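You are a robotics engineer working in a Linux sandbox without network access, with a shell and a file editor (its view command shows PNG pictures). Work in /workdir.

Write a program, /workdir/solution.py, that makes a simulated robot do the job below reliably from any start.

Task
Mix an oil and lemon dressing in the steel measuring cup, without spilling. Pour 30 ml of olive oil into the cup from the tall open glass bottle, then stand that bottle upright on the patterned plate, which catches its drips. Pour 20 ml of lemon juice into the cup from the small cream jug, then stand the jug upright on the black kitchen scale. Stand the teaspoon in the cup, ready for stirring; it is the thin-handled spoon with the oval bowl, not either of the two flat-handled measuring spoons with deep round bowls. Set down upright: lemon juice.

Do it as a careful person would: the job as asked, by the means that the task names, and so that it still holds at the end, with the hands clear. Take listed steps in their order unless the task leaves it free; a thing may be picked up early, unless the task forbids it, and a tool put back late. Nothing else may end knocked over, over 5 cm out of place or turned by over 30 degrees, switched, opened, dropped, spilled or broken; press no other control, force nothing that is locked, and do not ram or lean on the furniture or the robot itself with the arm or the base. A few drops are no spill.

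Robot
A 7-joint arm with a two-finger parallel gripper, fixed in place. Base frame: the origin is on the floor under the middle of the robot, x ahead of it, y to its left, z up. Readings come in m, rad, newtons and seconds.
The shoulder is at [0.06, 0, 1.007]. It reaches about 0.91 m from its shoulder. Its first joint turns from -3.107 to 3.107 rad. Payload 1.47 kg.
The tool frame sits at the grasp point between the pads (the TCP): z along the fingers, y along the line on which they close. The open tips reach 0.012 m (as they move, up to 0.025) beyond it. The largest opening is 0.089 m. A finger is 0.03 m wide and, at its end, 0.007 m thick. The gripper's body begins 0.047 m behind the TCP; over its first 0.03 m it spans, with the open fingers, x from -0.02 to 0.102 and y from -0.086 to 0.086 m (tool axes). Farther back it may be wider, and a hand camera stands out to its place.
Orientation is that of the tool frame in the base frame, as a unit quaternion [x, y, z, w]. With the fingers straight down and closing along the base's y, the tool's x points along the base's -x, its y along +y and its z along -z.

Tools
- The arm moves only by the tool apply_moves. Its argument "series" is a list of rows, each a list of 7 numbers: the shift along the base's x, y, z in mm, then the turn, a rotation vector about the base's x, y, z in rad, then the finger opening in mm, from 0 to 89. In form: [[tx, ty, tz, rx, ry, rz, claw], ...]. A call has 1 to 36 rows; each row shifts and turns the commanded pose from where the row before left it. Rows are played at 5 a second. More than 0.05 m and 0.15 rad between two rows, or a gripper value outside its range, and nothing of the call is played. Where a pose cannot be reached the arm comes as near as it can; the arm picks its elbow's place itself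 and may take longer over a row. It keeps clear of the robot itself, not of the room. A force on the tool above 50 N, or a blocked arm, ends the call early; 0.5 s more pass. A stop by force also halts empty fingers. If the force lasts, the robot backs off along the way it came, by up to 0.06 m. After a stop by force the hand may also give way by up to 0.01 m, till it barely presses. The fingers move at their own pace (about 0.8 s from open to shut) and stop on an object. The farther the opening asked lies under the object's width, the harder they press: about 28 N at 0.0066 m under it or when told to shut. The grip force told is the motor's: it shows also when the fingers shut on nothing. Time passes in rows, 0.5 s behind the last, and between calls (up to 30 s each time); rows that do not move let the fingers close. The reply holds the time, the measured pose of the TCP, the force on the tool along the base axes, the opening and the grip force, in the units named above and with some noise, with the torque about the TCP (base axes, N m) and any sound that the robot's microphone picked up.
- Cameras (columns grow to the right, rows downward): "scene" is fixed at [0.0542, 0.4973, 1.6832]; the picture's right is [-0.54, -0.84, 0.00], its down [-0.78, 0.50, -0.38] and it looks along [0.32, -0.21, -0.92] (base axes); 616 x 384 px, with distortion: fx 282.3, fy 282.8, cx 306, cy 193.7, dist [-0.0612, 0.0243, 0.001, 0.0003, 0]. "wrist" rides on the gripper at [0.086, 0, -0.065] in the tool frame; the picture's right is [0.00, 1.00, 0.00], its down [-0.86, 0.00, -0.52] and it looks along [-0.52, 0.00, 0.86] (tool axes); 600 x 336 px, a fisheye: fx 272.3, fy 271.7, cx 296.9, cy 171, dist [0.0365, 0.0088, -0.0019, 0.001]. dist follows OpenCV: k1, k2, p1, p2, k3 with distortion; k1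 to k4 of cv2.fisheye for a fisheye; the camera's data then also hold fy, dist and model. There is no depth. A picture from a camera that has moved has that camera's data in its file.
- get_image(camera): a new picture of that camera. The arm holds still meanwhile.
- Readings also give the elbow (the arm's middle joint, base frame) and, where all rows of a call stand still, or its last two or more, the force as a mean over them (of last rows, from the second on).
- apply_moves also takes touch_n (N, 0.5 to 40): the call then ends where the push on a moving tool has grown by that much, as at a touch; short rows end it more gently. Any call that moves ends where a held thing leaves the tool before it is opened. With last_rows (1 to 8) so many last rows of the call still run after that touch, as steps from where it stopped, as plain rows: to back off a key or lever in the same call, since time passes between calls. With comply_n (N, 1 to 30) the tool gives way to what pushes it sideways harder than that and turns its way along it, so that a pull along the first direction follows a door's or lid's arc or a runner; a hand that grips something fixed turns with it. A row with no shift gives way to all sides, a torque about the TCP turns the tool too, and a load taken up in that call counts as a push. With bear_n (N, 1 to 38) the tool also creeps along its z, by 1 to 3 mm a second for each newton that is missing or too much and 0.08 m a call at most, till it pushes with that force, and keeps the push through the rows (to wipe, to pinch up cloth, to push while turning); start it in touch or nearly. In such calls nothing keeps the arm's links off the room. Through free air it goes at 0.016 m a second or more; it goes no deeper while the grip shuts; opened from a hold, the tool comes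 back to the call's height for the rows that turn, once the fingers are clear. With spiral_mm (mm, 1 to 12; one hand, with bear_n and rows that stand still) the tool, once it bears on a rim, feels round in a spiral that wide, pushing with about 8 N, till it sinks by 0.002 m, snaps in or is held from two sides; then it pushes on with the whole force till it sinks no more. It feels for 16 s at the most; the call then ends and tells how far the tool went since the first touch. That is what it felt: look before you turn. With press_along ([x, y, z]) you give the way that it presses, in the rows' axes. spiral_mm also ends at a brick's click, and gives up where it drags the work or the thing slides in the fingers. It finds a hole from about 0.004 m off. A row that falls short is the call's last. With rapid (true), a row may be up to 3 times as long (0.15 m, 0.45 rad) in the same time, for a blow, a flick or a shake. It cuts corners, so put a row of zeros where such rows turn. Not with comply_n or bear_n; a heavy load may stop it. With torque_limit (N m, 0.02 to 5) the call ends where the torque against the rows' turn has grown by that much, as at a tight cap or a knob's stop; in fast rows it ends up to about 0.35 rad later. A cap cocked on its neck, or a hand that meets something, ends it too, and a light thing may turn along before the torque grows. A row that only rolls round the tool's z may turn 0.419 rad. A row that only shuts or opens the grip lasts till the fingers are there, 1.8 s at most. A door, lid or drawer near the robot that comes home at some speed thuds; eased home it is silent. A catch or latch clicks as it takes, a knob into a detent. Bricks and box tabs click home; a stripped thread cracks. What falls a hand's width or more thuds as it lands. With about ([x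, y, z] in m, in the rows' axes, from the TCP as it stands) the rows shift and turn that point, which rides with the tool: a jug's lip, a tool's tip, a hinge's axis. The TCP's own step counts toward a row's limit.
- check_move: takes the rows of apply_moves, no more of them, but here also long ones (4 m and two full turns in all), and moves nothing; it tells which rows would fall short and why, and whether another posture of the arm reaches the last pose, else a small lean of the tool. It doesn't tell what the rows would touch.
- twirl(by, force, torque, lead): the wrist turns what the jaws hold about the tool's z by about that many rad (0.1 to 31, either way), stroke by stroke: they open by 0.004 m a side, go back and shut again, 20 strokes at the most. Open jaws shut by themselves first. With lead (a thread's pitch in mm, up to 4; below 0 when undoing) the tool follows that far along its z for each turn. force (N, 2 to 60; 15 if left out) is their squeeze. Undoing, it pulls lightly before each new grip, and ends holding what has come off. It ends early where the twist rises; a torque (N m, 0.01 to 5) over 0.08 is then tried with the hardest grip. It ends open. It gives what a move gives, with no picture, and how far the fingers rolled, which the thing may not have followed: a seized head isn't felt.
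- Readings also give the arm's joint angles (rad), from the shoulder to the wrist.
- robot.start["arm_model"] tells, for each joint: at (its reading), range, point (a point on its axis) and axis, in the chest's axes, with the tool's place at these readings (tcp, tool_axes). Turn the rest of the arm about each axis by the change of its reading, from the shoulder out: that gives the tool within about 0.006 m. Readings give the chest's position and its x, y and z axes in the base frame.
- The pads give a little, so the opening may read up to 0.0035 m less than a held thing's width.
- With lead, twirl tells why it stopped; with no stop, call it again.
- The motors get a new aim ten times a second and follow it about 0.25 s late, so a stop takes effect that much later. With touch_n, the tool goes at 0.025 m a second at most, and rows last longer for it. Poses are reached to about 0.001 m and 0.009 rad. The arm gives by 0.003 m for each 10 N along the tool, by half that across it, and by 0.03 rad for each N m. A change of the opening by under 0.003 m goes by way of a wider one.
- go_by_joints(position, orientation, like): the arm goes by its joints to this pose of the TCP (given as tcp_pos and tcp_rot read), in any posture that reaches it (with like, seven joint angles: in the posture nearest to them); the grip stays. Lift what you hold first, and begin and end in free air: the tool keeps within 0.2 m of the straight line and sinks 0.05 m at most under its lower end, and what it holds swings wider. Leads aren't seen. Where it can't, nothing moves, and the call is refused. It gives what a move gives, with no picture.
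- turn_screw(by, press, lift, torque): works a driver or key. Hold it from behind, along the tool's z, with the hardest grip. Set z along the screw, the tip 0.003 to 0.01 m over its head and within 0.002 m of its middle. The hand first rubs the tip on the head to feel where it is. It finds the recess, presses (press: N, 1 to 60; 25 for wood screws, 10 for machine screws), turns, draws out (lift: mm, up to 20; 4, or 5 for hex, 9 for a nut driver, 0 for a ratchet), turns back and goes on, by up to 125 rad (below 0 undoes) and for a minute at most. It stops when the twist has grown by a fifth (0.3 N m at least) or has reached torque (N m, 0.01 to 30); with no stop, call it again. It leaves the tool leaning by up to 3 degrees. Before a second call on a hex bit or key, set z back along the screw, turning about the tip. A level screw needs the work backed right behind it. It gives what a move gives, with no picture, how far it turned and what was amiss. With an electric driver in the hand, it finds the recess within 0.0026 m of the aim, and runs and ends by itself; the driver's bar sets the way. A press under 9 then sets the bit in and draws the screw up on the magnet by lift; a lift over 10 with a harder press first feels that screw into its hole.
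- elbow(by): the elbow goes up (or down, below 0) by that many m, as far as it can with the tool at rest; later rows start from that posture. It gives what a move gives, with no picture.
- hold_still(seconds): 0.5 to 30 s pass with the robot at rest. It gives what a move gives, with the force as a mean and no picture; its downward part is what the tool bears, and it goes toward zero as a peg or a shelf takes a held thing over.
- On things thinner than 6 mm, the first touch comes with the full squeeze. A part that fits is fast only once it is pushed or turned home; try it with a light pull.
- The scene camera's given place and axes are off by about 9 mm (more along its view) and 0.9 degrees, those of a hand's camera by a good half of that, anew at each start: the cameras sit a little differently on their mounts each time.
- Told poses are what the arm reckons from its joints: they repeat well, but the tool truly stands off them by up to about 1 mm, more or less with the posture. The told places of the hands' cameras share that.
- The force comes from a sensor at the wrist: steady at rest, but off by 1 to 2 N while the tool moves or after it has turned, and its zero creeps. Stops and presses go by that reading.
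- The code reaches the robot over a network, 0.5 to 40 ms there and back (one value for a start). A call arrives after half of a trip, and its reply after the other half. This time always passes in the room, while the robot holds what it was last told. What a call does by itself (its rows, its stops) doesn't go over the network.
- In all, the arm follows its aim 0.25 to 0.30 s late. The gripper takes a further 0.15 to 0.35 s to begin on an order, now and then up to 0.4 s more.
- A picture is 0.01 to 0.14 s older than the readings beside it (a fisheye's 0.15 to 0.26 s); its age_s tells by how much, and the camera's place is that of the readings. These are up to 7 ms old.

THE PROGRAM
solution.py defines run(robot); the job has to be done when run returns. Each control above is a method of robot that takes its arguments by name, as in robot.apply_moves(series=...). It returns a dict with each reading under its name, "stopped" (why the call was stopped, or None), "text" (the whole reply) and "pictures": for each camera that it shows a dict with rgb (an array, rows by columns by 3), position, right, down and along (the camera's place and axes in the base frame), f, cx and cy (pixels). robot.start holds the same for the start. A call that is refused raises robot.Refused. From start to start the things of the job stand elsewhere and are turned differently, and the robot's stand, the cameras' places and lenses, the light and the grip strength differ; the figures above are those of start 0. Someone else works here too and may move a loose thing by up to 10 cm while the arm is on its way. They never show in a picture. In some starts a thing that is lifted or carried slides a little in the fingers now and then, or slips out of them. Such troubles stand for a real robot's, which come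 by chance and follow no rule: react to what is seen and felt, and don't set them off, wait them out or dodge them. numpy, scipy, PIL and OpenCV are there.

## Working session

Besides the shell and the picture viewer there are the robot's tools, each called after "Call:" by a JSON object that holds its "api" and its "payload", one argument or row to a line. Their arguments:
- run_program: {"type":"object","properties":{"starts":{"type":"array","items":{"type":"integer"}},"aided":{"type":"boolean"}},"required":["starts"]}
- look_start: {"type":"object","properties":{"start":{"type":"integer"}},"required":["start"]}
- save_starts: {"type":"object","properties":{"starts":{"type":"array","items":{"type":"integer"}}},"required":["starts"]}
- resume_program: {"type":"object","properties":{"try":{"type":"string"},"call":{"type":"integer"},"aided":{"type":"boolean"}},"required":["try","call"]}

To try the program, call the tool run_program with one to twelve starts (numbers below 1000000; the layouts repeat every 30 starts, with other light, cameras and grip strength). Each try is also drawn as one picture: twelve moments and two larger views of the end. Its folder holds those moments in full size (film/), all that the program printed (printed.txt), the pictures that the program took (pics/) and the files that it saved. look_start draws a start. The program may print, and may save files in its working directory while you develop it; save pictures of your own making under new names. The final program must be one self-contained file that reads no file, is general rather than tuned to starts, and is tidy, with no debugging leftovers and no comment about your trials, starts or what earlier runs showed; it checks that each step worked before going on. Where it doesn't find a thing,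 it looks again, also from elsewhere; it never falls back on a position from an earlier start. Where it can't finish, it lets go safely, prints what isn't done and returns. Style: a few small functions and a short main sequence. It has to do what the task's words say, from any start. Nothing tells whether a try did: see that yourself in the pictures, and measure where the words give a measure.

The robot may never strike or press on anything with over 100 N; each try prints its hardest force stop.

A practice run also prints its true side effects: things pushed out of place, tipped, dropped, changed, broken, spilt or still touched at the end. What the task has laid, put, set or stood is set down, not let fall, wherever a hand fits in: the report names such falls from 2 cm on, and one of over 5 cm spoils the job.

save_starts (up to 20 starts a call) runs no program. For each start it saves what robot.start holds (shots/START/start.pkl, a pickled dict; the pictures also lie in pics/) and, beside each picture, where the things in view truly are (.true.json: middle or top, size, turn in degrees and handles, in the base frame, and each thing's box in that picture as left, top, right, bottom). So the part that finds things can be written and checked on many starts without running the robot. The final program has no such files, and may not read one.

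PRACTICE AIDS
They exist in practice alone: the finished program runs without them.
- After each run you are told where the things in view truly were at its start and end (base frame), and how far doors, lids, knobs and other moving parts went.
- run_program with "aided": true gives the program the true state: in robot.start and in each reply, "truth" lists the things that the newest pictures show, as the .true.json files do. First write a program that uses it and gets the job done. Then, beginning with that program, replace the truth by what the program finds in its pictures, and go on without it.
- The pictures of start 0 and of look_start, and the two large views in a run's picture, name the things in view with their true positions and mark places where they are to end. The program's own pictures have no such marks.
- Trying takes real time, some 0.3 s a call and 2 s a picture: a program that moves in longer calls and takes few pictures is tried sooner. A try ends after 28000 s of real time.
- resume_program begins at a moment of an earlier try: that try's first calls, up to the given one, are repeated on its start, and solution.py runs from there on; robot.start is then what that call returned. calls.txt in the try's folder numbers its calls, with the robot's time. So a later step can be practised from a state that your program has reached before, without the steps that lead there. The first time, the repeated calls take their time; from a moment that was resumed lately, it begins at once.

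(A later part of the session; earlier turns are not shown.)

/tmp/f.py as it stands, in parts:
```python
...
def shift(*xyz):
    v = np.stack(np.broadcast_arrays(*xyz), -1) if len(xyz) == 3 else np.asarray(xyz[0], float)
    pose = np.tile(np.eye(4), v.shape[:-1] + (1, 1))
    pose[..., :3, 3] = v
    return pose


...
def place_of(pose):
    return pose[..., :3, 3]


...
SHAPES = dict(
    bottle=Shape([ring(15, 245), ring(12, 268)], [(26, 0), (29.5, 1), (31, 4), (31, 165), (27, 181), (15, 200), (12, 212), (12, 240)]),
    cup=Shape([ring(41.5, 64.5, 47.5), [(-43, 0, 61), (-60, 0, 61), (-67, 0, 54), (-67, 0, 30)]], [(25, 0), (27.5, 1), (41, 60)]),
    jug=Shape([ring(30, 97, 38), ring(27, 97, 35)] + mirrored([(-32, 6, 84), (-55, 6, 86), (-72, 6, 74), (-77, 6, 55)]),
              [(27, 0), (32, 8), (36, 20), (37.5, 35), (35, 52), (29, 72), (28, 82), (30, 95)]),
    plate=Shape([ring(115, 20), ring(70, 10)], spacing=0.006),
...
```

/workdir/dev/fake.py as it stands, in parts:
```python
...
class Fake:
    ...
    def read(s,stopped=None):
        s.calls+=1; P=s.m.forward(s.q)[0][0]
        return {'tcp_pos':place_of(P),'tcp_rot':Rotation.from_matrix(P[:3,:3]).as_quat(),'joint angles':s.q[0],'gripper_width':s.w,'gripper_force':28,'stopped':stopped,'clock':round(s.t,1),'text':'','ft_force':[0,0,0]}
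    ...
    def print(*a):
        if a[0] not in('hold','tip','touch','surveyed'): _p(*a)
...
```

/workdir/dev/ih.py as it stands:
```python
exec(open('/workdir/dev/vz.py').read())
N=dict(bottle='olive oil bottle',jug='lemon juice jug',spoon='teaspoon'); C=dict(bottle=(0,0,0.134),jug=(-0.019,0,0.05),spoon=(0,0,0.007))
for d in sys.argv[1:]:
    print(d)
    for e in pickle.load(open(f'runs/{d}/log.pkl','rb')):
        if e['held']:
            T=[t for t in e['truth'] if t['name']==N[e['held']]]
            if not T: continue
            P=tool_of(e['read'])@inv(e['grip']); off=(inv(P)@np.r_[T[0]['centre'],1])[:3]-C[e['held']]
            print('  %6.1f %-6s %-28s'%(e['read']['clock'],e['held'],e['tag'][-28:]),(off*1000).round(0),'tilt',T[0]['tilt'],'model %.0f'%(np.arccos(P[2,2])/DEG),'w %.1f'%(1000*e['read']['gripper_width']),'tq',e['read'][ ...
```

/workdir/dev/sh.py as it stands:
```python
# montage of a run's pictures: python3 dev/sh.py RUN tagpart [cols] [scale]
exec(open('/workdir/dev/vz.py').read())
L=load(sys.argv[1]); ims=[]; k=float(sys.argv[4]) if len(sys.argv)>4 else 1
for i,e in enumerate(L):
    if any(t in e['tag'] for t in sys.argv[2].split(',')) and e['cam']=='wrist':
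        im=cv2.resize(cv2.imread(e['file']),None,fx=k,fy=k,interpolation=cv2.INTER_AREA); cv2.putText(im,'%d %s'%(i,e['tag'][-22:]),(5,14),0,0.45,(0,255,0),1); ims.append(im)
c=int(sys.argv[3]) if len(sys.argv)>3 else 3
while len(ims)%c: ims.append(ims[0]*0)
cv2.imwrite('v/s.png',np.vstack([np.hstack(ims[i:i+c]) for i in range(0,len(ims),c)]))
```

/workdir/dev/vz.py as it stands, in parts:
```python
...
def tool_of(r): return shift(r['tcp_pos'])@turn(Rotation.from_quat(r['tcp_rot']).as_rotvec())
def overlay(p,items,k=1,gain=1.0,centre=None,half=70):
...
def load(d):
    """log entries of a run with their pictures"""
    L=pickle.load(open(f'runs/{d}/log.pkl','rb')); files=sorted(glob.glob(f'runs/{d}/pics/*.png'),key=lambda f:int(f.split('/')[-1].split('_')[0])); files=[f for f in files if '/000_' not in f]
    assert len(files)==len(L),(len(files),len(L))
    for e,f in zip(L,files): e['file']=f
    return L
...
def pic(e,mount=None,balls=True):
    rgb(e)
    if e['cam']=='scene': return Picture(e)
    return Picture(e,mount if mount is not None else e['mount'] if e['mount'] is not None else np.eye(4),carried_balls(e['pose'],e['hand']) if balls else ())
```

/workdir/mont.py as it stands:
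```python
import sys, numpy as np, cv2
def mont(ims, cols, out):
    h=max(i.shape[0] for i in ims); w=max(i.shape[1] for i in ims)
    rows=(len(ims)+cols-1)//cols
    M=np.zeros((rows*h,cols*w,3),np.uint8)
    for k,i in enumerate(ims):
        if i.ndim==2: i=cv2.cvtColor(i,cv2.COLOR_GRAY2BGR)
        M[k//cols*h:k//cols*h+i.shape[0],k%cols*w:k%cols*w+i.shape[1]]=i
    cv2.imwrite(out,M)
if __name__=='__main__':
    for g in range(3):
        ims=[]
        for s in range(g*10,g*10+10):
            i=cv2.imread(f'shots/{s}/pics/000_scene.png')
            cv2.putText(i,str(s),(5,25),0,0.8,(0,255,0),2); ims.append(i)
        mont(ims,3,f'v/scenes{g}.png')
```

View /workdir/v/s.png

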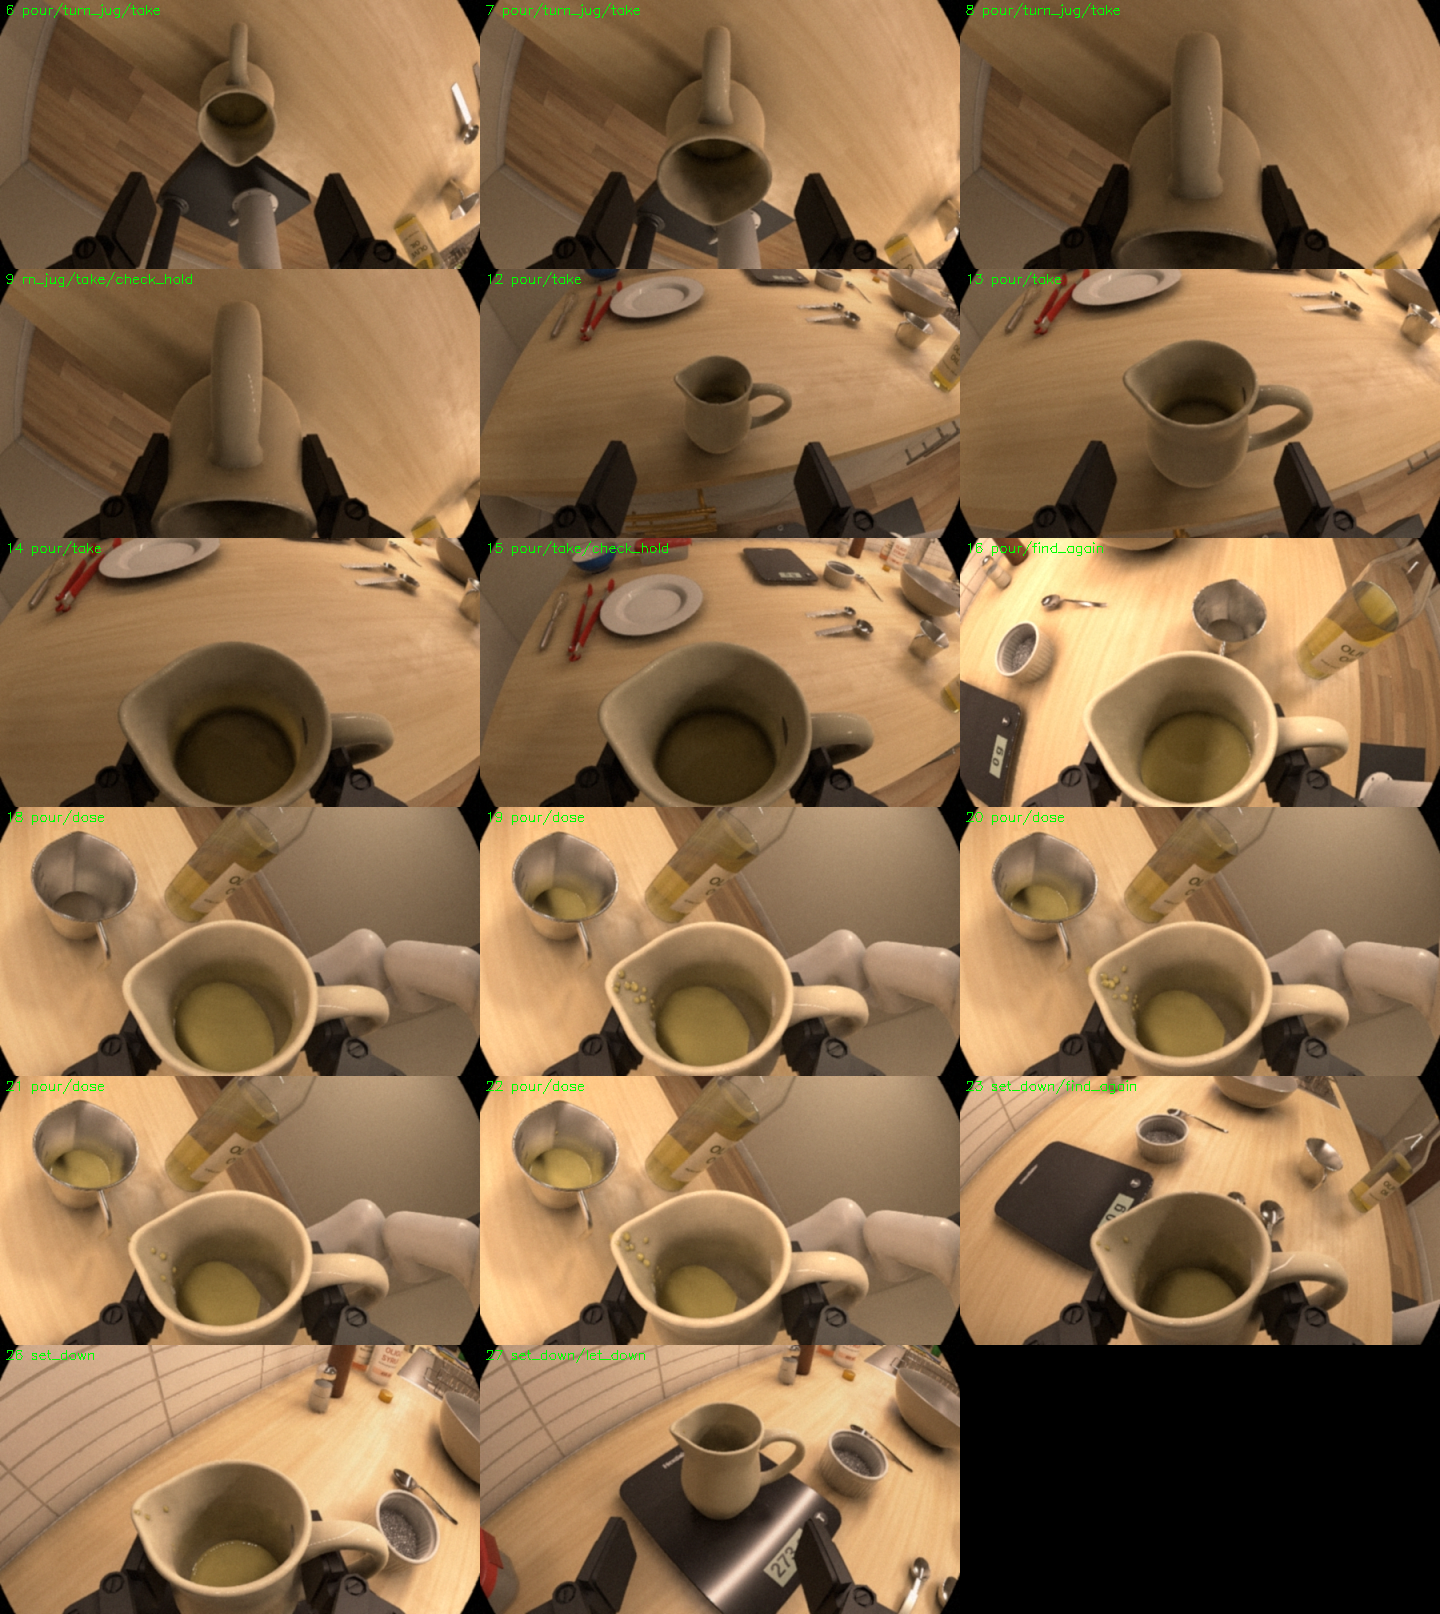

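```bash
cd /workdir; cat > /tmp/a.py <<'E'
exec(open('/workdir/dev/vz.py').read())
rows=[]
for S in (1,3,4,5,7,9,15,22,27):
    L=load(f'011_start{S}'); ims=[]
    for e in L:
        if e['tag']=='pour/dose':
            p=pic(e); ims.append(overlay(p,[],1.2,1.0,place_of(e['true']['cup'])+0.04*Z,85))
    e=L[-1]; p=pic(e); ims.append(cv2.resize(overlay(p,[],1,1.0,place_of(e['true']['scale']@shift(-0.1,0,0.018)),102),ims[0].shape[:2]))
    cv2.putText(ims[0],str(S),(5,14),0,0.5,(0,255,0),1)
    rows.append(np.hstack(ims))
cv2.imwrite('v/s.png',np.vstack(rows))
E
python3 /tmp/a.py
```

```text
(no output)
```

View /workdir/v/s.png

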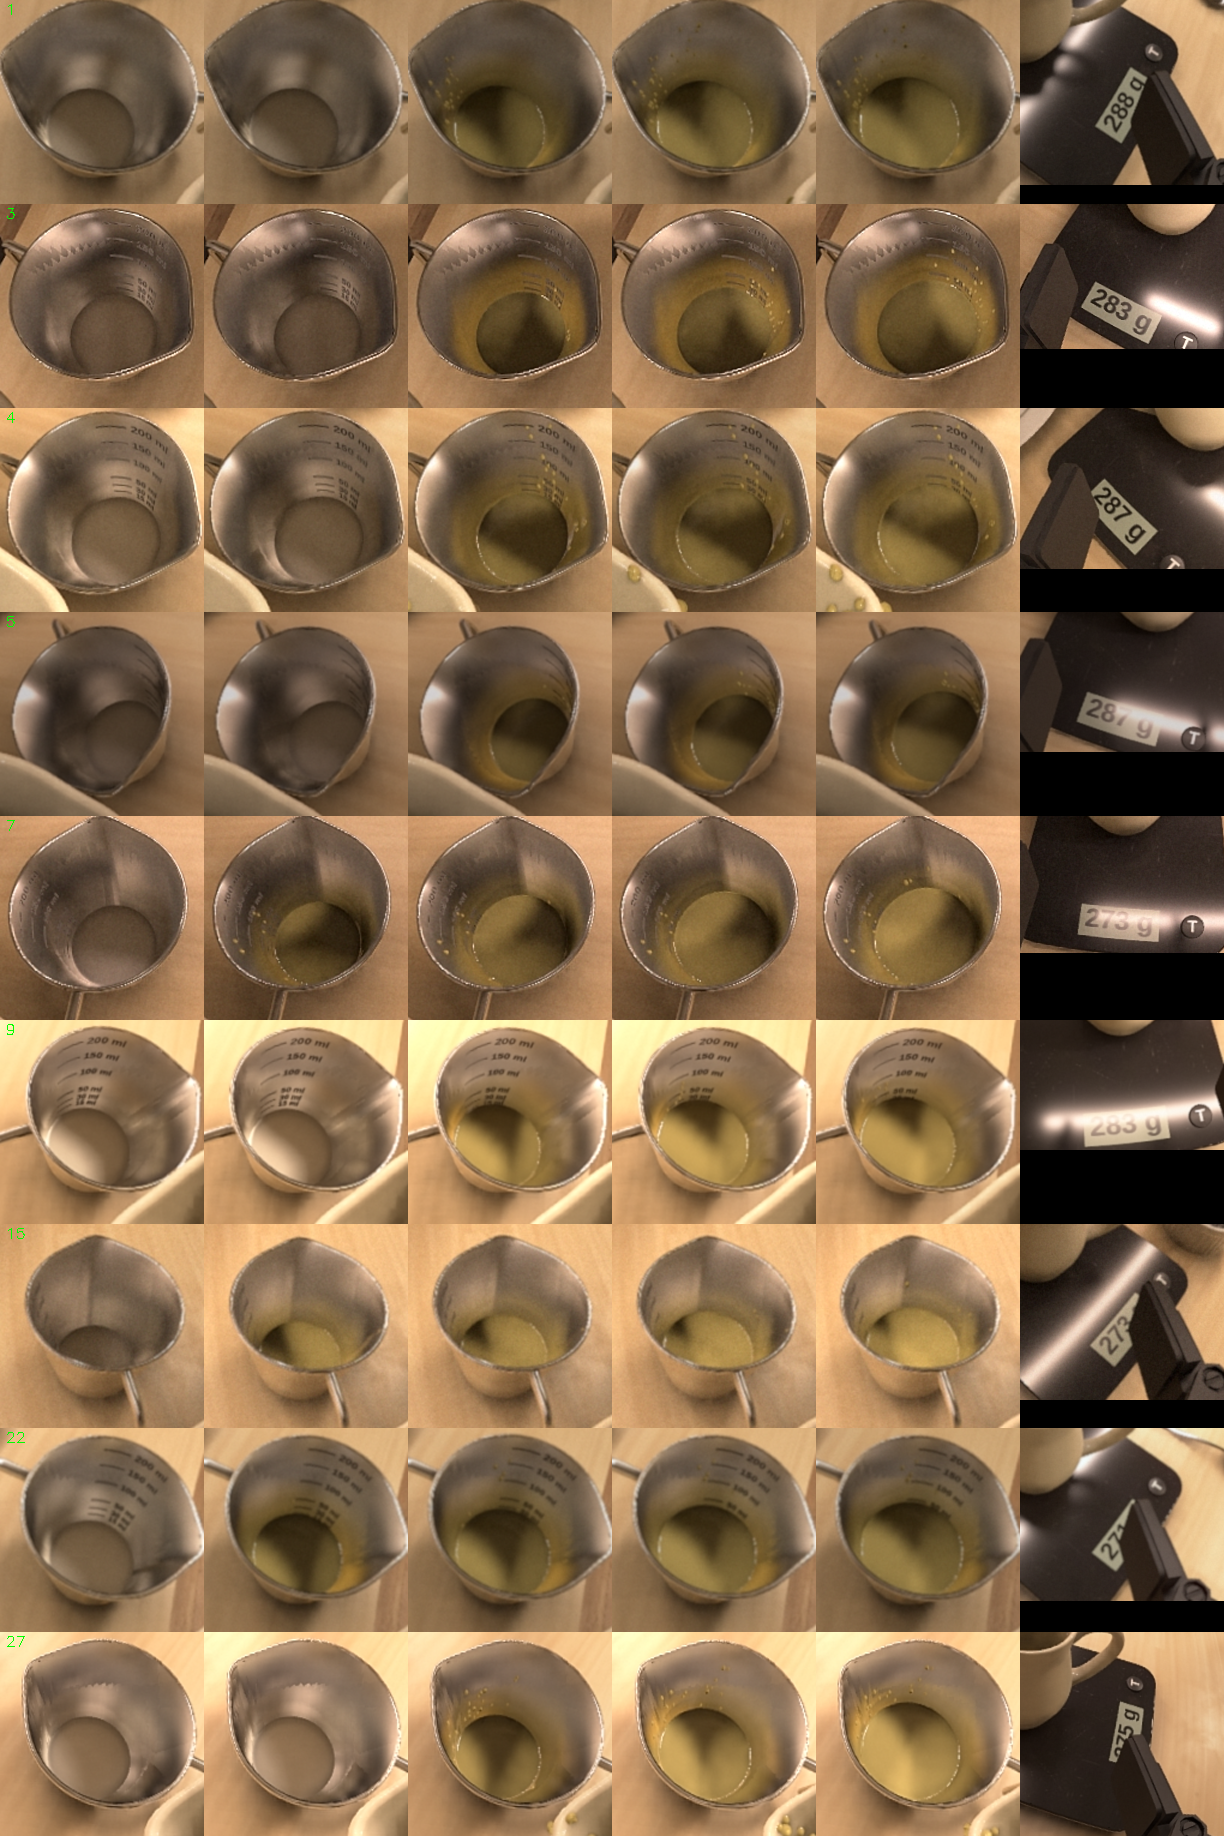

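```bash
cd /workdir
cat > /tmp/a.py <<'E'
exec(open('/workdir/dev/vz.py').read())
ims=[]
for S,idx in ((1,(6,7,8)),(4,(6,7,13)),(5,(6,7,8))):
    L=load(f'011_start{S}')
    for i in idx:
        e=L[i]; p=pic(e,balls=False); P=e['true']['jug']
        ims.append(overlay(p,[(SHAPES['jug'],P,(0,255,0))],2,1.3,place_of(P)+0.06*Z,130))
mont(ims,3,'v/s.png')
E
python3 /tmp/a.py
```

```text
(no output)
```

View /workdir/v/s.png

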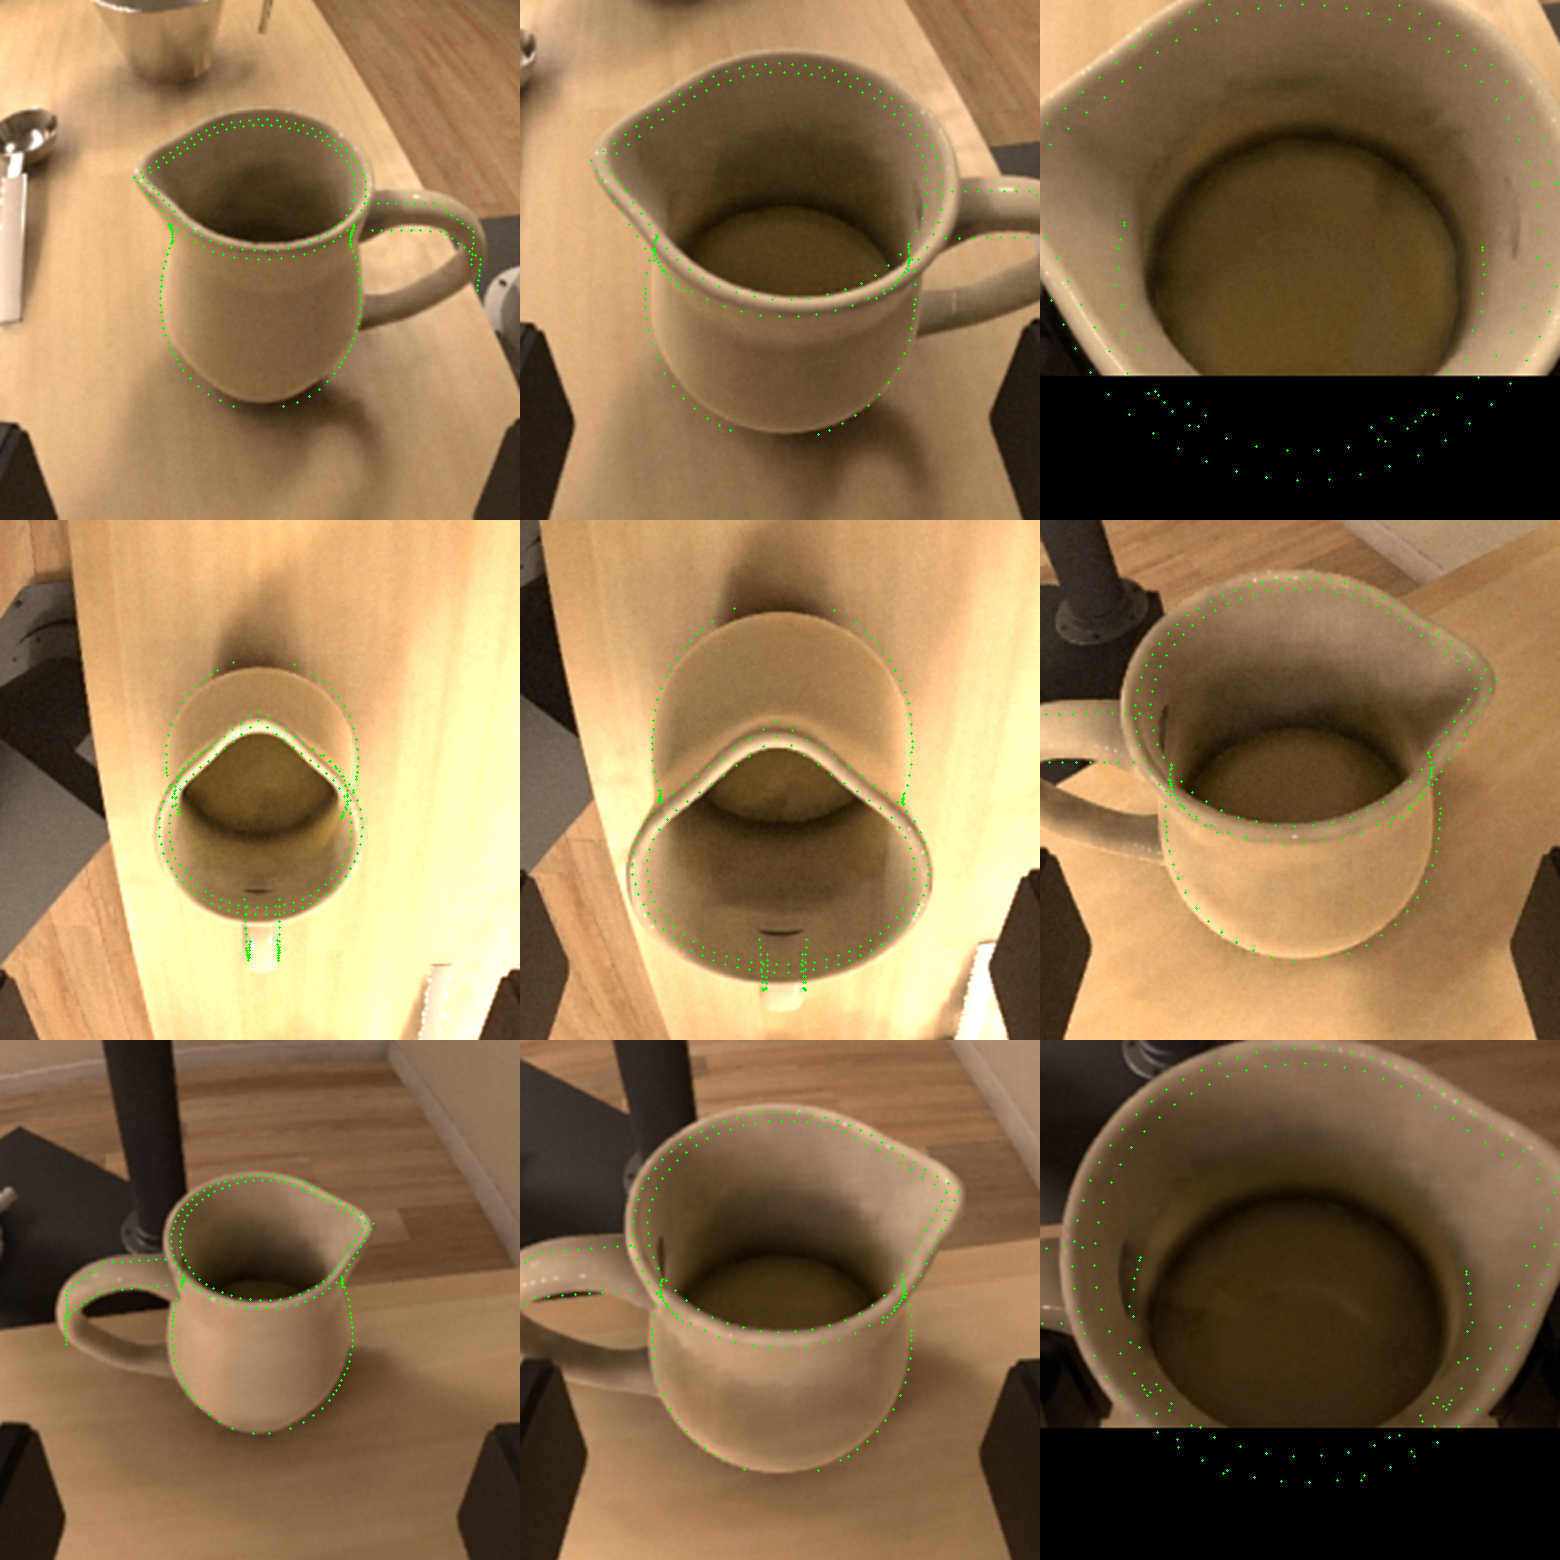

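```bash
cd /workdir; cat > /tmp/a.py <<'E'
exec(open('/workdir/dev/vz.py').read())
ims=[]
for S in (2,3,7,22):
    L=load(f'009_start{S}')
    idx=[i for i,e in enumerate(L) if e['cam']=='wrist' and (e['held']=='bottle' or (e['tag']=='pour/take' and i<12))]
    print(S,[(i,L[i]['tag']) for i in idx])
    for i in (idx[0],idx[2],idx[-4] if len(idx)>7 else idx[-2],idx[-1]):
        e=L[i]; p=pic(e,balls=False); P=e['true']['bottle'] if not e['held'] else tool_of(e['read'])@inv(e['grip'])
        ims.append(cv2.resize(overlay(p,[(SHAPES['bottle'],P,(0,255,0))],1,1.1),None,fx=.8,fy=.8,interpolation=cv2.INTER_AREA))
mont(ims,4,'v/s.png')
E
python3 /tmp/a.py
```

```text
2 [(6, 'pour/take'), (7, 'pour/take/check_hold'), (8, 'pour/find_again'), (10, 'pour/dose'), (11, 'pour/dose'), (12, 'pour/dose'), (13, 'pour/dose'), (14, 'pour/dose'), (15, 'pour/dose'), (16, 'set_down/find_again')]
3 [(6, 'pour/take'), (7, 'pour/take/check_hold'), (8, 'pour/find_again'), (10, 'pour/dose'), (11, 'pour/dose'), (12, 'pour/dose'), (13, 'pour/dose'), (14, 'pour/dose'), (15, 'pour/dose'), (16, 'set_down/find_again')]
7 [(6, 'pour/take'), (7, 'pour/take/check_hold'), (8, 'pour/find_again'), (10, 'pour/dose'), (11, 'pour/dose'), (12, 'pour/dose'), (13, 'pour/dose'), (14, 'pour/dose'), (15, 'pour/dose'), (16, 'set_down/find_again'), (19, '')]
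22 [(6, 'pour/take'), (7, 'pour/take/check_hold'), (8, 'pour/find_again'), (10, 'pour/dose'), (11, 'pour/dose'), (12, 'pour/dose'), (13, 'pour/dose'), (14, 'pour/dose'), (15, 'pour/dose'), (16, 'set_down/find_again')]
```

View /workdir/v/s.png

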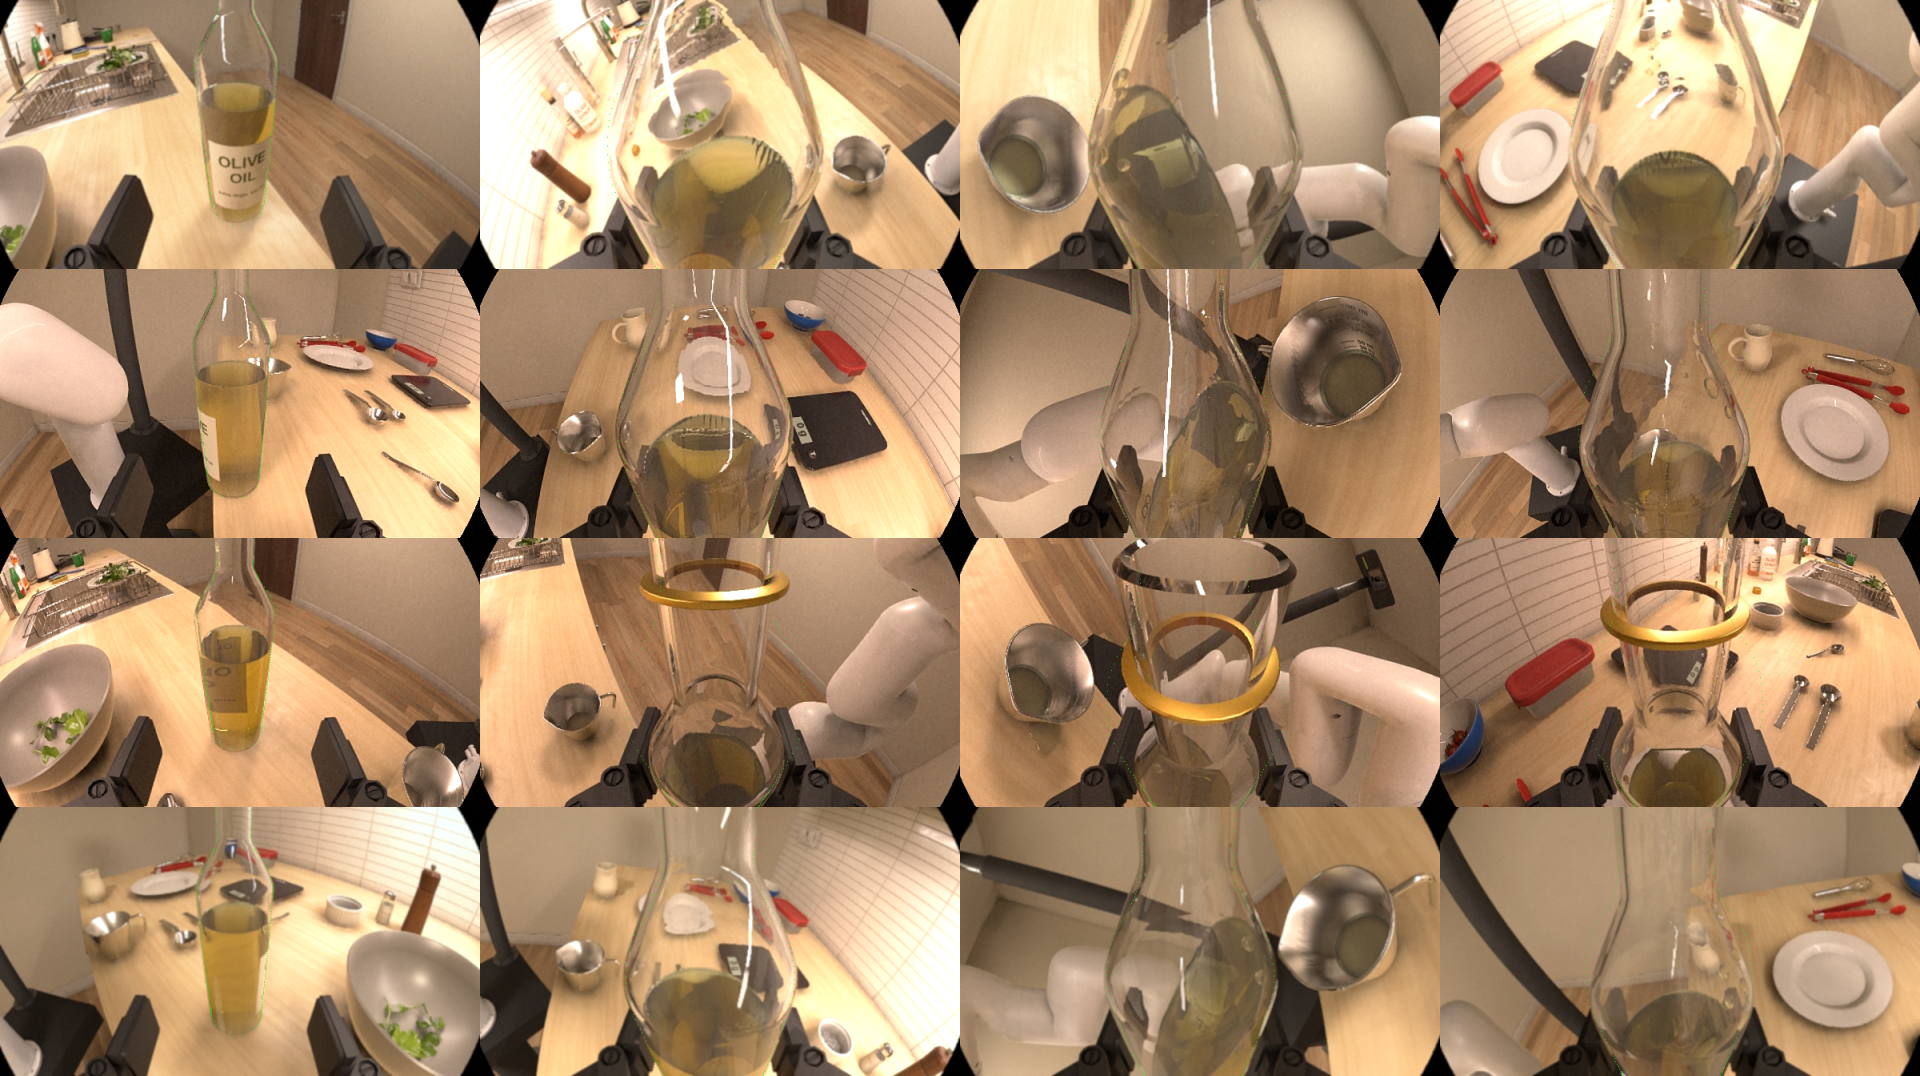

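```bash
cd /workdir; python3 dev/ih.py 009_start7 009_start15 009_start22 009_start3 009_start2| grep -v -e jug -e spoon | cut -c1-130; grep -h hold runs/009_start{2,3,4,5,7,9,10,11,13,15,22,27}/printed.txt | grep bottle | cut -c1-150; sed -n 20,34p runs/009_start7/calls.txt | cut -c1-200
```

```text
009_start7
    38.6 bottle pour/take/check_hold         [  0.   1. -36.] tilt 0 model 0 w 61.2 tq [-0.02, 0.01, 0.05]
    46.0 bottle pour/find_again              [ -0.   1. -36.] tilt 18 model 17 w 61.2 tq [-0.17, 0.0, 0.01]
    46.0 bottle pour/find_again              [  0.   0. -36.] tilt 18 model 17 w 61.2 tq [-0.17, 0.0, 0.01]
    56.2 bottle pour/dose                    [ -0.   2. -41.] tilt 61 model 61 w 61.2 tq [-0.4, 0.22, -0.01]
    56.2 bottle pour/dose                    [  0.   1. -41.] tilt 61 model 61 w 61.2 tq [-0.4, 0.22, -0.01]
    67.3 bottle pour/dose                    [  0.   1. -46.] tilt 61 model 61 w 61.2 tq [-0.41, 0.26, 0.01]
    77.0 bottle pour/dose                    [ -0.   2. -46.] tilt 61 model 61 w 61.2 tq [-0.39, 0.29, 0.0]
    86.7 bottle pour/dose                    [  1.  -0. -47.] tilt 61 model 61 w 61.5 tq [-0.44, 0.18, -0.01]
    96.3 bottle pour/dose                    [  3.   1. -53.] tilt 57 model 62 w 62.1 tq [-0.47, 0.22, 0.0]
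   109.2 bottle set_down/find_again          [  3.   0. -54.] tilt 11 model 20 w 62.1 tq [-0.13, -0.03, -0.05]
   109.2 bottle set_down/find_again          [  3.   0. -54.] tilt 11 model 20 w 62.1 tq [-0.13, -0.03, -0.05]
   116.0 bottle set_down                     [  0.  -0. -52.] tilt 5 model 0 w 61.5 tq [0.16, 0.25, 0.0]
   117.8 bottle                              [ -2.   0. -41.] tilt 3 model 2 w 61.2 tq [-0.29, -0.19, -0.06]
   117.8 bottle                              [ -2.   0. -41.] tilt 3 model 2 w 61.2 tq [-0.29, -0.19, -0.06]
009_start15
    37.6 bottle pour/take/check_hold         [  0.  -0. -40.] tilt 0 model 0 w 63.1 tq [-0.03, 0.0, 0.02]
    42.4 bottle pour/find_again              [  0.   1. -40.] tilt 19 model 19 w 63.1 tq [0.0, -0.18, 0.0]
    42.4 bottle pour/find_again              [  0.   1. -40.] tilt 19 model 19 w 63.1 tq [0.0, -0.18, 0.0]
    52.8 bottle pour/dose                    [ -0.   0. -43.] tilt 62 model 62 w 63.1 tq [-0.44, -0.21, 0.05]
    52.8 bottle pour/dose                    [ -0.   0. -43.] tilt 62 model 62 w 63.1 tq [-0.44, -0.21, 0.05]
    64.1 bottle pour/dose                    [  0.   0. -43.] tilt 62 model 62 w 63.1 tq [-0.43, -0.23, 0.07]
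    73.8 bottle pour/dose                    [ -0.   0. -43.] tilt 62 model 62 w 63.1 tq [-0.4, -0.23, 0.03]
    83.8 bottle pour/dose                    [ -0.   0. -43.] tilt 62 model 62 w 63.1 tq [-0.39, -0.24, 0.03]
    93.7 bottle pour/dose                    [  0.   0. -43.] tilt 62 model 62 w 63.1 tq [-0.38, -0.26, 0.02]
   106.1 bottle set_down/find_again          [  1.   0. -43.] tilt 16 model 17 w 63.1 tq [-0.04, -0.21, 0.04]
   106.1 bottle set_down/find_again          [  1.   0. -44.] tilt 16 model 17 w 63.1 tq [-0.04, -0.21, 0.04]
   112.5 bottle set_down                     [ -0.   3. -50.] tilt 1 model 0 w 63.1 tq [-0.09, 0.23, 0.09]
   114.3 bottle                              [ -1.   5. -38.] tilt 0 model 1 w 63.1 tq [-0.41, 0.44, 0.1]
   114.3 bottle                              [ -1.   5. -38.] tilt 0 model 1 w 63.1 tq [-0.41, 0.44, 0.1]
009_start22
    36.4 bottle pour/take/check_hold         [-1.  1. -0.] tilt 0 model 0 w 62.4 tq [0.06, 0.01, 0.0]
    40.9 bottle pour/find_again              [-0.  0.  0.] tilt 16 model 16 w 62.4 tq [-0.11, 0.01, 0.05]
    40.9 bottle pour/find_again              [-0.  0.  0.] tilt 16 model 16 w 62.4 tq [-0.11, 0.01, 0.05]
    51.2 bottle pour/dose                    [-0. -0.  0.] tilt 65 model 65 w 62.4 tq [0.17, -0.08, 0.04]
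    51.2 bottle pour/dose                    [-0. -0.  0.] tilt 65 model 65 w 62.4 tq [0.17, -0.08, 0.04]
    62.1 bottle pour/dose                    [ 0.  0. -1.] tilt 65 model 65 w 62.4 tq [0.16, -0.1, 0.02]
    71.9 bottle pour/dose                    [-1. -1.  0.] tilt 65 model 65 w 61.5 tq [0.15, -0.07, 0.07]
    81.5 bottle pour/dose                    [-0.  0.  0.] tilt 65 model 65 w 61.5 tq [0.17, -0.08, 0.03]
    91.0 bottle pour/dose                    [-1.  0. -0.] tilt 65 model 65 w 61.5 tq [0.16, -0.09, 0.04]
   100.9 bottle set_down/find_again          [-0. -1. -8.] tilt 17 model 18 w 61.2 tq [-0.02, -0.16, 0.05]
   100.9 bottle set_down/find_again          [-0. -1. -8.] tilt 17 model 18 w 61.2 tq [-0.02, -0.16, 0.05]
   106.9 bottle set_down                     [-0. -1. -9.] tilt 2 model 0 w 61.2 tq [-0.11, -0.13, 0.09]
009_start3
    40.5 bottle pour/take/check_hold         [-0. -0. -1.] tilt 0 model 0 w 61.9 tq [0.04, 0.02, 0.05]
    46.3 bottle pour/find_again              [-0.  0.  0.] tilt 18 model 19 w 61.9 tq [0.02, 0.03, 0.04]
    46.3 bottle pour/find_again              [-0.  0.  0.] tilt 18 model 19 w 61.9 tq [0.02, 0.03, 0.04]
    56.3 bottle pour/dose                    [-0.  0.  0.] tilt 63 model 63 w 61.9 tq [0.15, -0.04, 0.13]
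    56.3 bottle pour/dose                    [-0.  0.  0.] tilt 63 model 63 w 61.9 tq [0.15, -0.04, 0.13]
    67.3 bottle pour/dose                    [-0.  0.  0.] tilt 63 model 63 w 61.9 tq [0.16, -0.05, 0.1]
    76.8 bottle pour/dose                    [-1. -0. -4.] tilt 62 model 63 w 61.2 tq [0.18, -0.03, 0.17]
    86.4 bottle pour/dose                    [ 0.  0. -3.] tilt 62 model 63 w 61.2 tq [0.17, -0.05, 0.16]
    96.0 bottle pour/dose                    [ 0.  1. -4.] tilt 62 model 63 w 61.2 tq [0.16, -0.03, 0.15]
   105.2 bottle set_down/find_again          [-0.  0. -7.] tilt 16 model 18 w 61.2 tq [-0.01, -0.03, 0.21]
   105.2 bottle set_down/find_again          [-0.  0. -7.] tilt 16 model 18 w 61.2 tq [-0.01, -0.03, 0.21]
   111.2 bottle set_down                     [ 1. -0. -6.] tilt 3 model 0 w 61.2 tq [0.0, 0.0, 0.03]
009_start2
    41.0 bottle pour/take/check_hold         [-0. -0. -1.] tilt 0 model 0 w 61.9 tq [0.08, -0.03, -0.04]
    48.5 bottle pour/find_again              [-1.  1. -1.] tilt 20 model 20 w 61.9 tq [-0.05, 0.12, -0.15]
    48.5 bottle pour/find_again              [-1.  1. -1.] tilt 20 model 20 w 61.9 tq [-0.05, 0.12, -0.15]
    58.7 bottle pour/dose                    [ 0.  0. -1.] tilt 64 model 64 w 61.9 tq [-0.06, -0.23, 0.0]
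    58.7 bottle pour/dose                    [ 0.  0. -1.] tilt 64 model 64 w 61.9 tq [-0.06, -0.23, 0.0]
    70.4 bottle pour/dose                    [-0. -0. -1.] tilt 64 model 64 w 61.9 tq [-0.11, -0.19, 0.05]
    80.6 bottle pour/dose                    [-0.  0. -1.] tilt 64 model 64 w 61.9 tq [-0.12, -0.18, -0.01]
    90.9 bottle pour/dose                    [ 0.  0. -1.] tilt 64 model 64 w 61.9 tq [-0.16, -0.14, 0.05]
   101.0 bottle pour/dose                    [ 0.  0. -1.] tilt 64 model 64 w 61.9 tq [-0.08, -0.22, 0.03]
   112.2 bottle set_down/find_again          [ 0. -1. -1.] tilt 20 model 20 w 61.9 tq [-0.07, 0.08, -0.27]
   112.2 bottle set_down/find_again          [ 0. -1. -1.] tilt 20 model 20 w 61.9 tq [-0.07, 0.08, -0.27]
   119.6 bottle set_down                     [ 0.  0. -1.] tilt 0 model 0 w 61.9 tq [-0.01, -0.03, -0.05]
hold bottle 0.0619 27.9 [([0.319, -0.366, 1.154], 166.0, 0)] [ 0.3191 -0.3664  1.0205]
hold bottle 0.0619 27.7 [([0.304, 0.107, 1.154], -38.0, 0)] [0.3042 0.1072 1.0206]
hold bottle 0.0615 27.9 [([0.506, 0.138, 1.154], 134.0, 0)] [0.5065 0.1375 1.0199]
hold bottle 0.0632 24.2 [([0.496, 0.112, 1.154], -66.0, 0)] [0.496  0.1124 1.0199]
hold bottle 0.0612 27.3 [([0.037, -0.602, 1.118], -37.0, 0)] [ 0.0367 -0.6025  1.0201]
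hold bottle 0.0619 27.3 [([0.525, -0.015, 1.154], -168.0, 0)] [ 0.5251 -0.0148  1.0204]
hold bottle 0.0611 27.7 [([0.382, -0.59, 1.154], 59.0, 0)] [ 0.3828 -0.5892  1.0197]
hold bottle 0.0631 27.9 [([0.504, 0.024, 1.154], -71.0, 0)] [0.5031 0.0251 1.0196]
hold bottle 0.0626 27.7 [([0.303, -0.44, 1.154], 31.0, 0)] [ 0.3025 -0.4396  1.0199]
hold bottle 0.0631 27.9 [([0.35, -0.22, 1.114], -174.0, 0)] [ 0.3505 -0.2199  1.0202]
hold bottle 0.0624 28.1 [([0.529, 0.126, 1.154], 105.0, 0)] [0.5292 0.1267 1.0202]
hold bottle 0.062 28.0 [([0.432, -0.246, 1.154], 49.0, 0)] [ 0.4313 -0.2456  1.0206]
20 29.7 s apply_moves
21 31.5 s apply_moves
22 33.8 s apply_moves
23 36.0 s apply_moves
24 38.6 s apply_moves
25 39.0 s get_image
26 46.0 s apply_moves
27 46.4 s get_image
28 46.8 s get_image
29 54.4 s apply_moves
30 56.2 s apply_moves
31 56.6 s get_image
32 58.0 s get_image
33 60.4 s apply_moves
34 62.2 s apply_moves
```

```bash
cd /workdir; cat > /tmp/a.py <<'E'
exec(open('/workdir/dev/vz.py').read())
L=load('011_start22'); ims=[]
for e in L[:6]:
    e['mount']=L[6]['mount']; p=pic(e,balls=False); print(p.position)
    ims.append(overlay(p,[(SHAPES[n],P,(0,255,0)) for n,P in L[6]['poses'].items()] if e['cam']=='scene' else [],1.3,1.0))
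mont(ims,2,'v/s.png')
E
python3 /tmp/a.py
```

```text
[0.1822 0.4808 1.4098]
[0.4512 0.3048 1.4101]
[ 0.5549 -0.0012  1.4093]
[ 0.4478 -0.3065  1.4098]
[ 0.1786 -0.4816  1.4098]
[0.0511 0.6424 1.5248]
```

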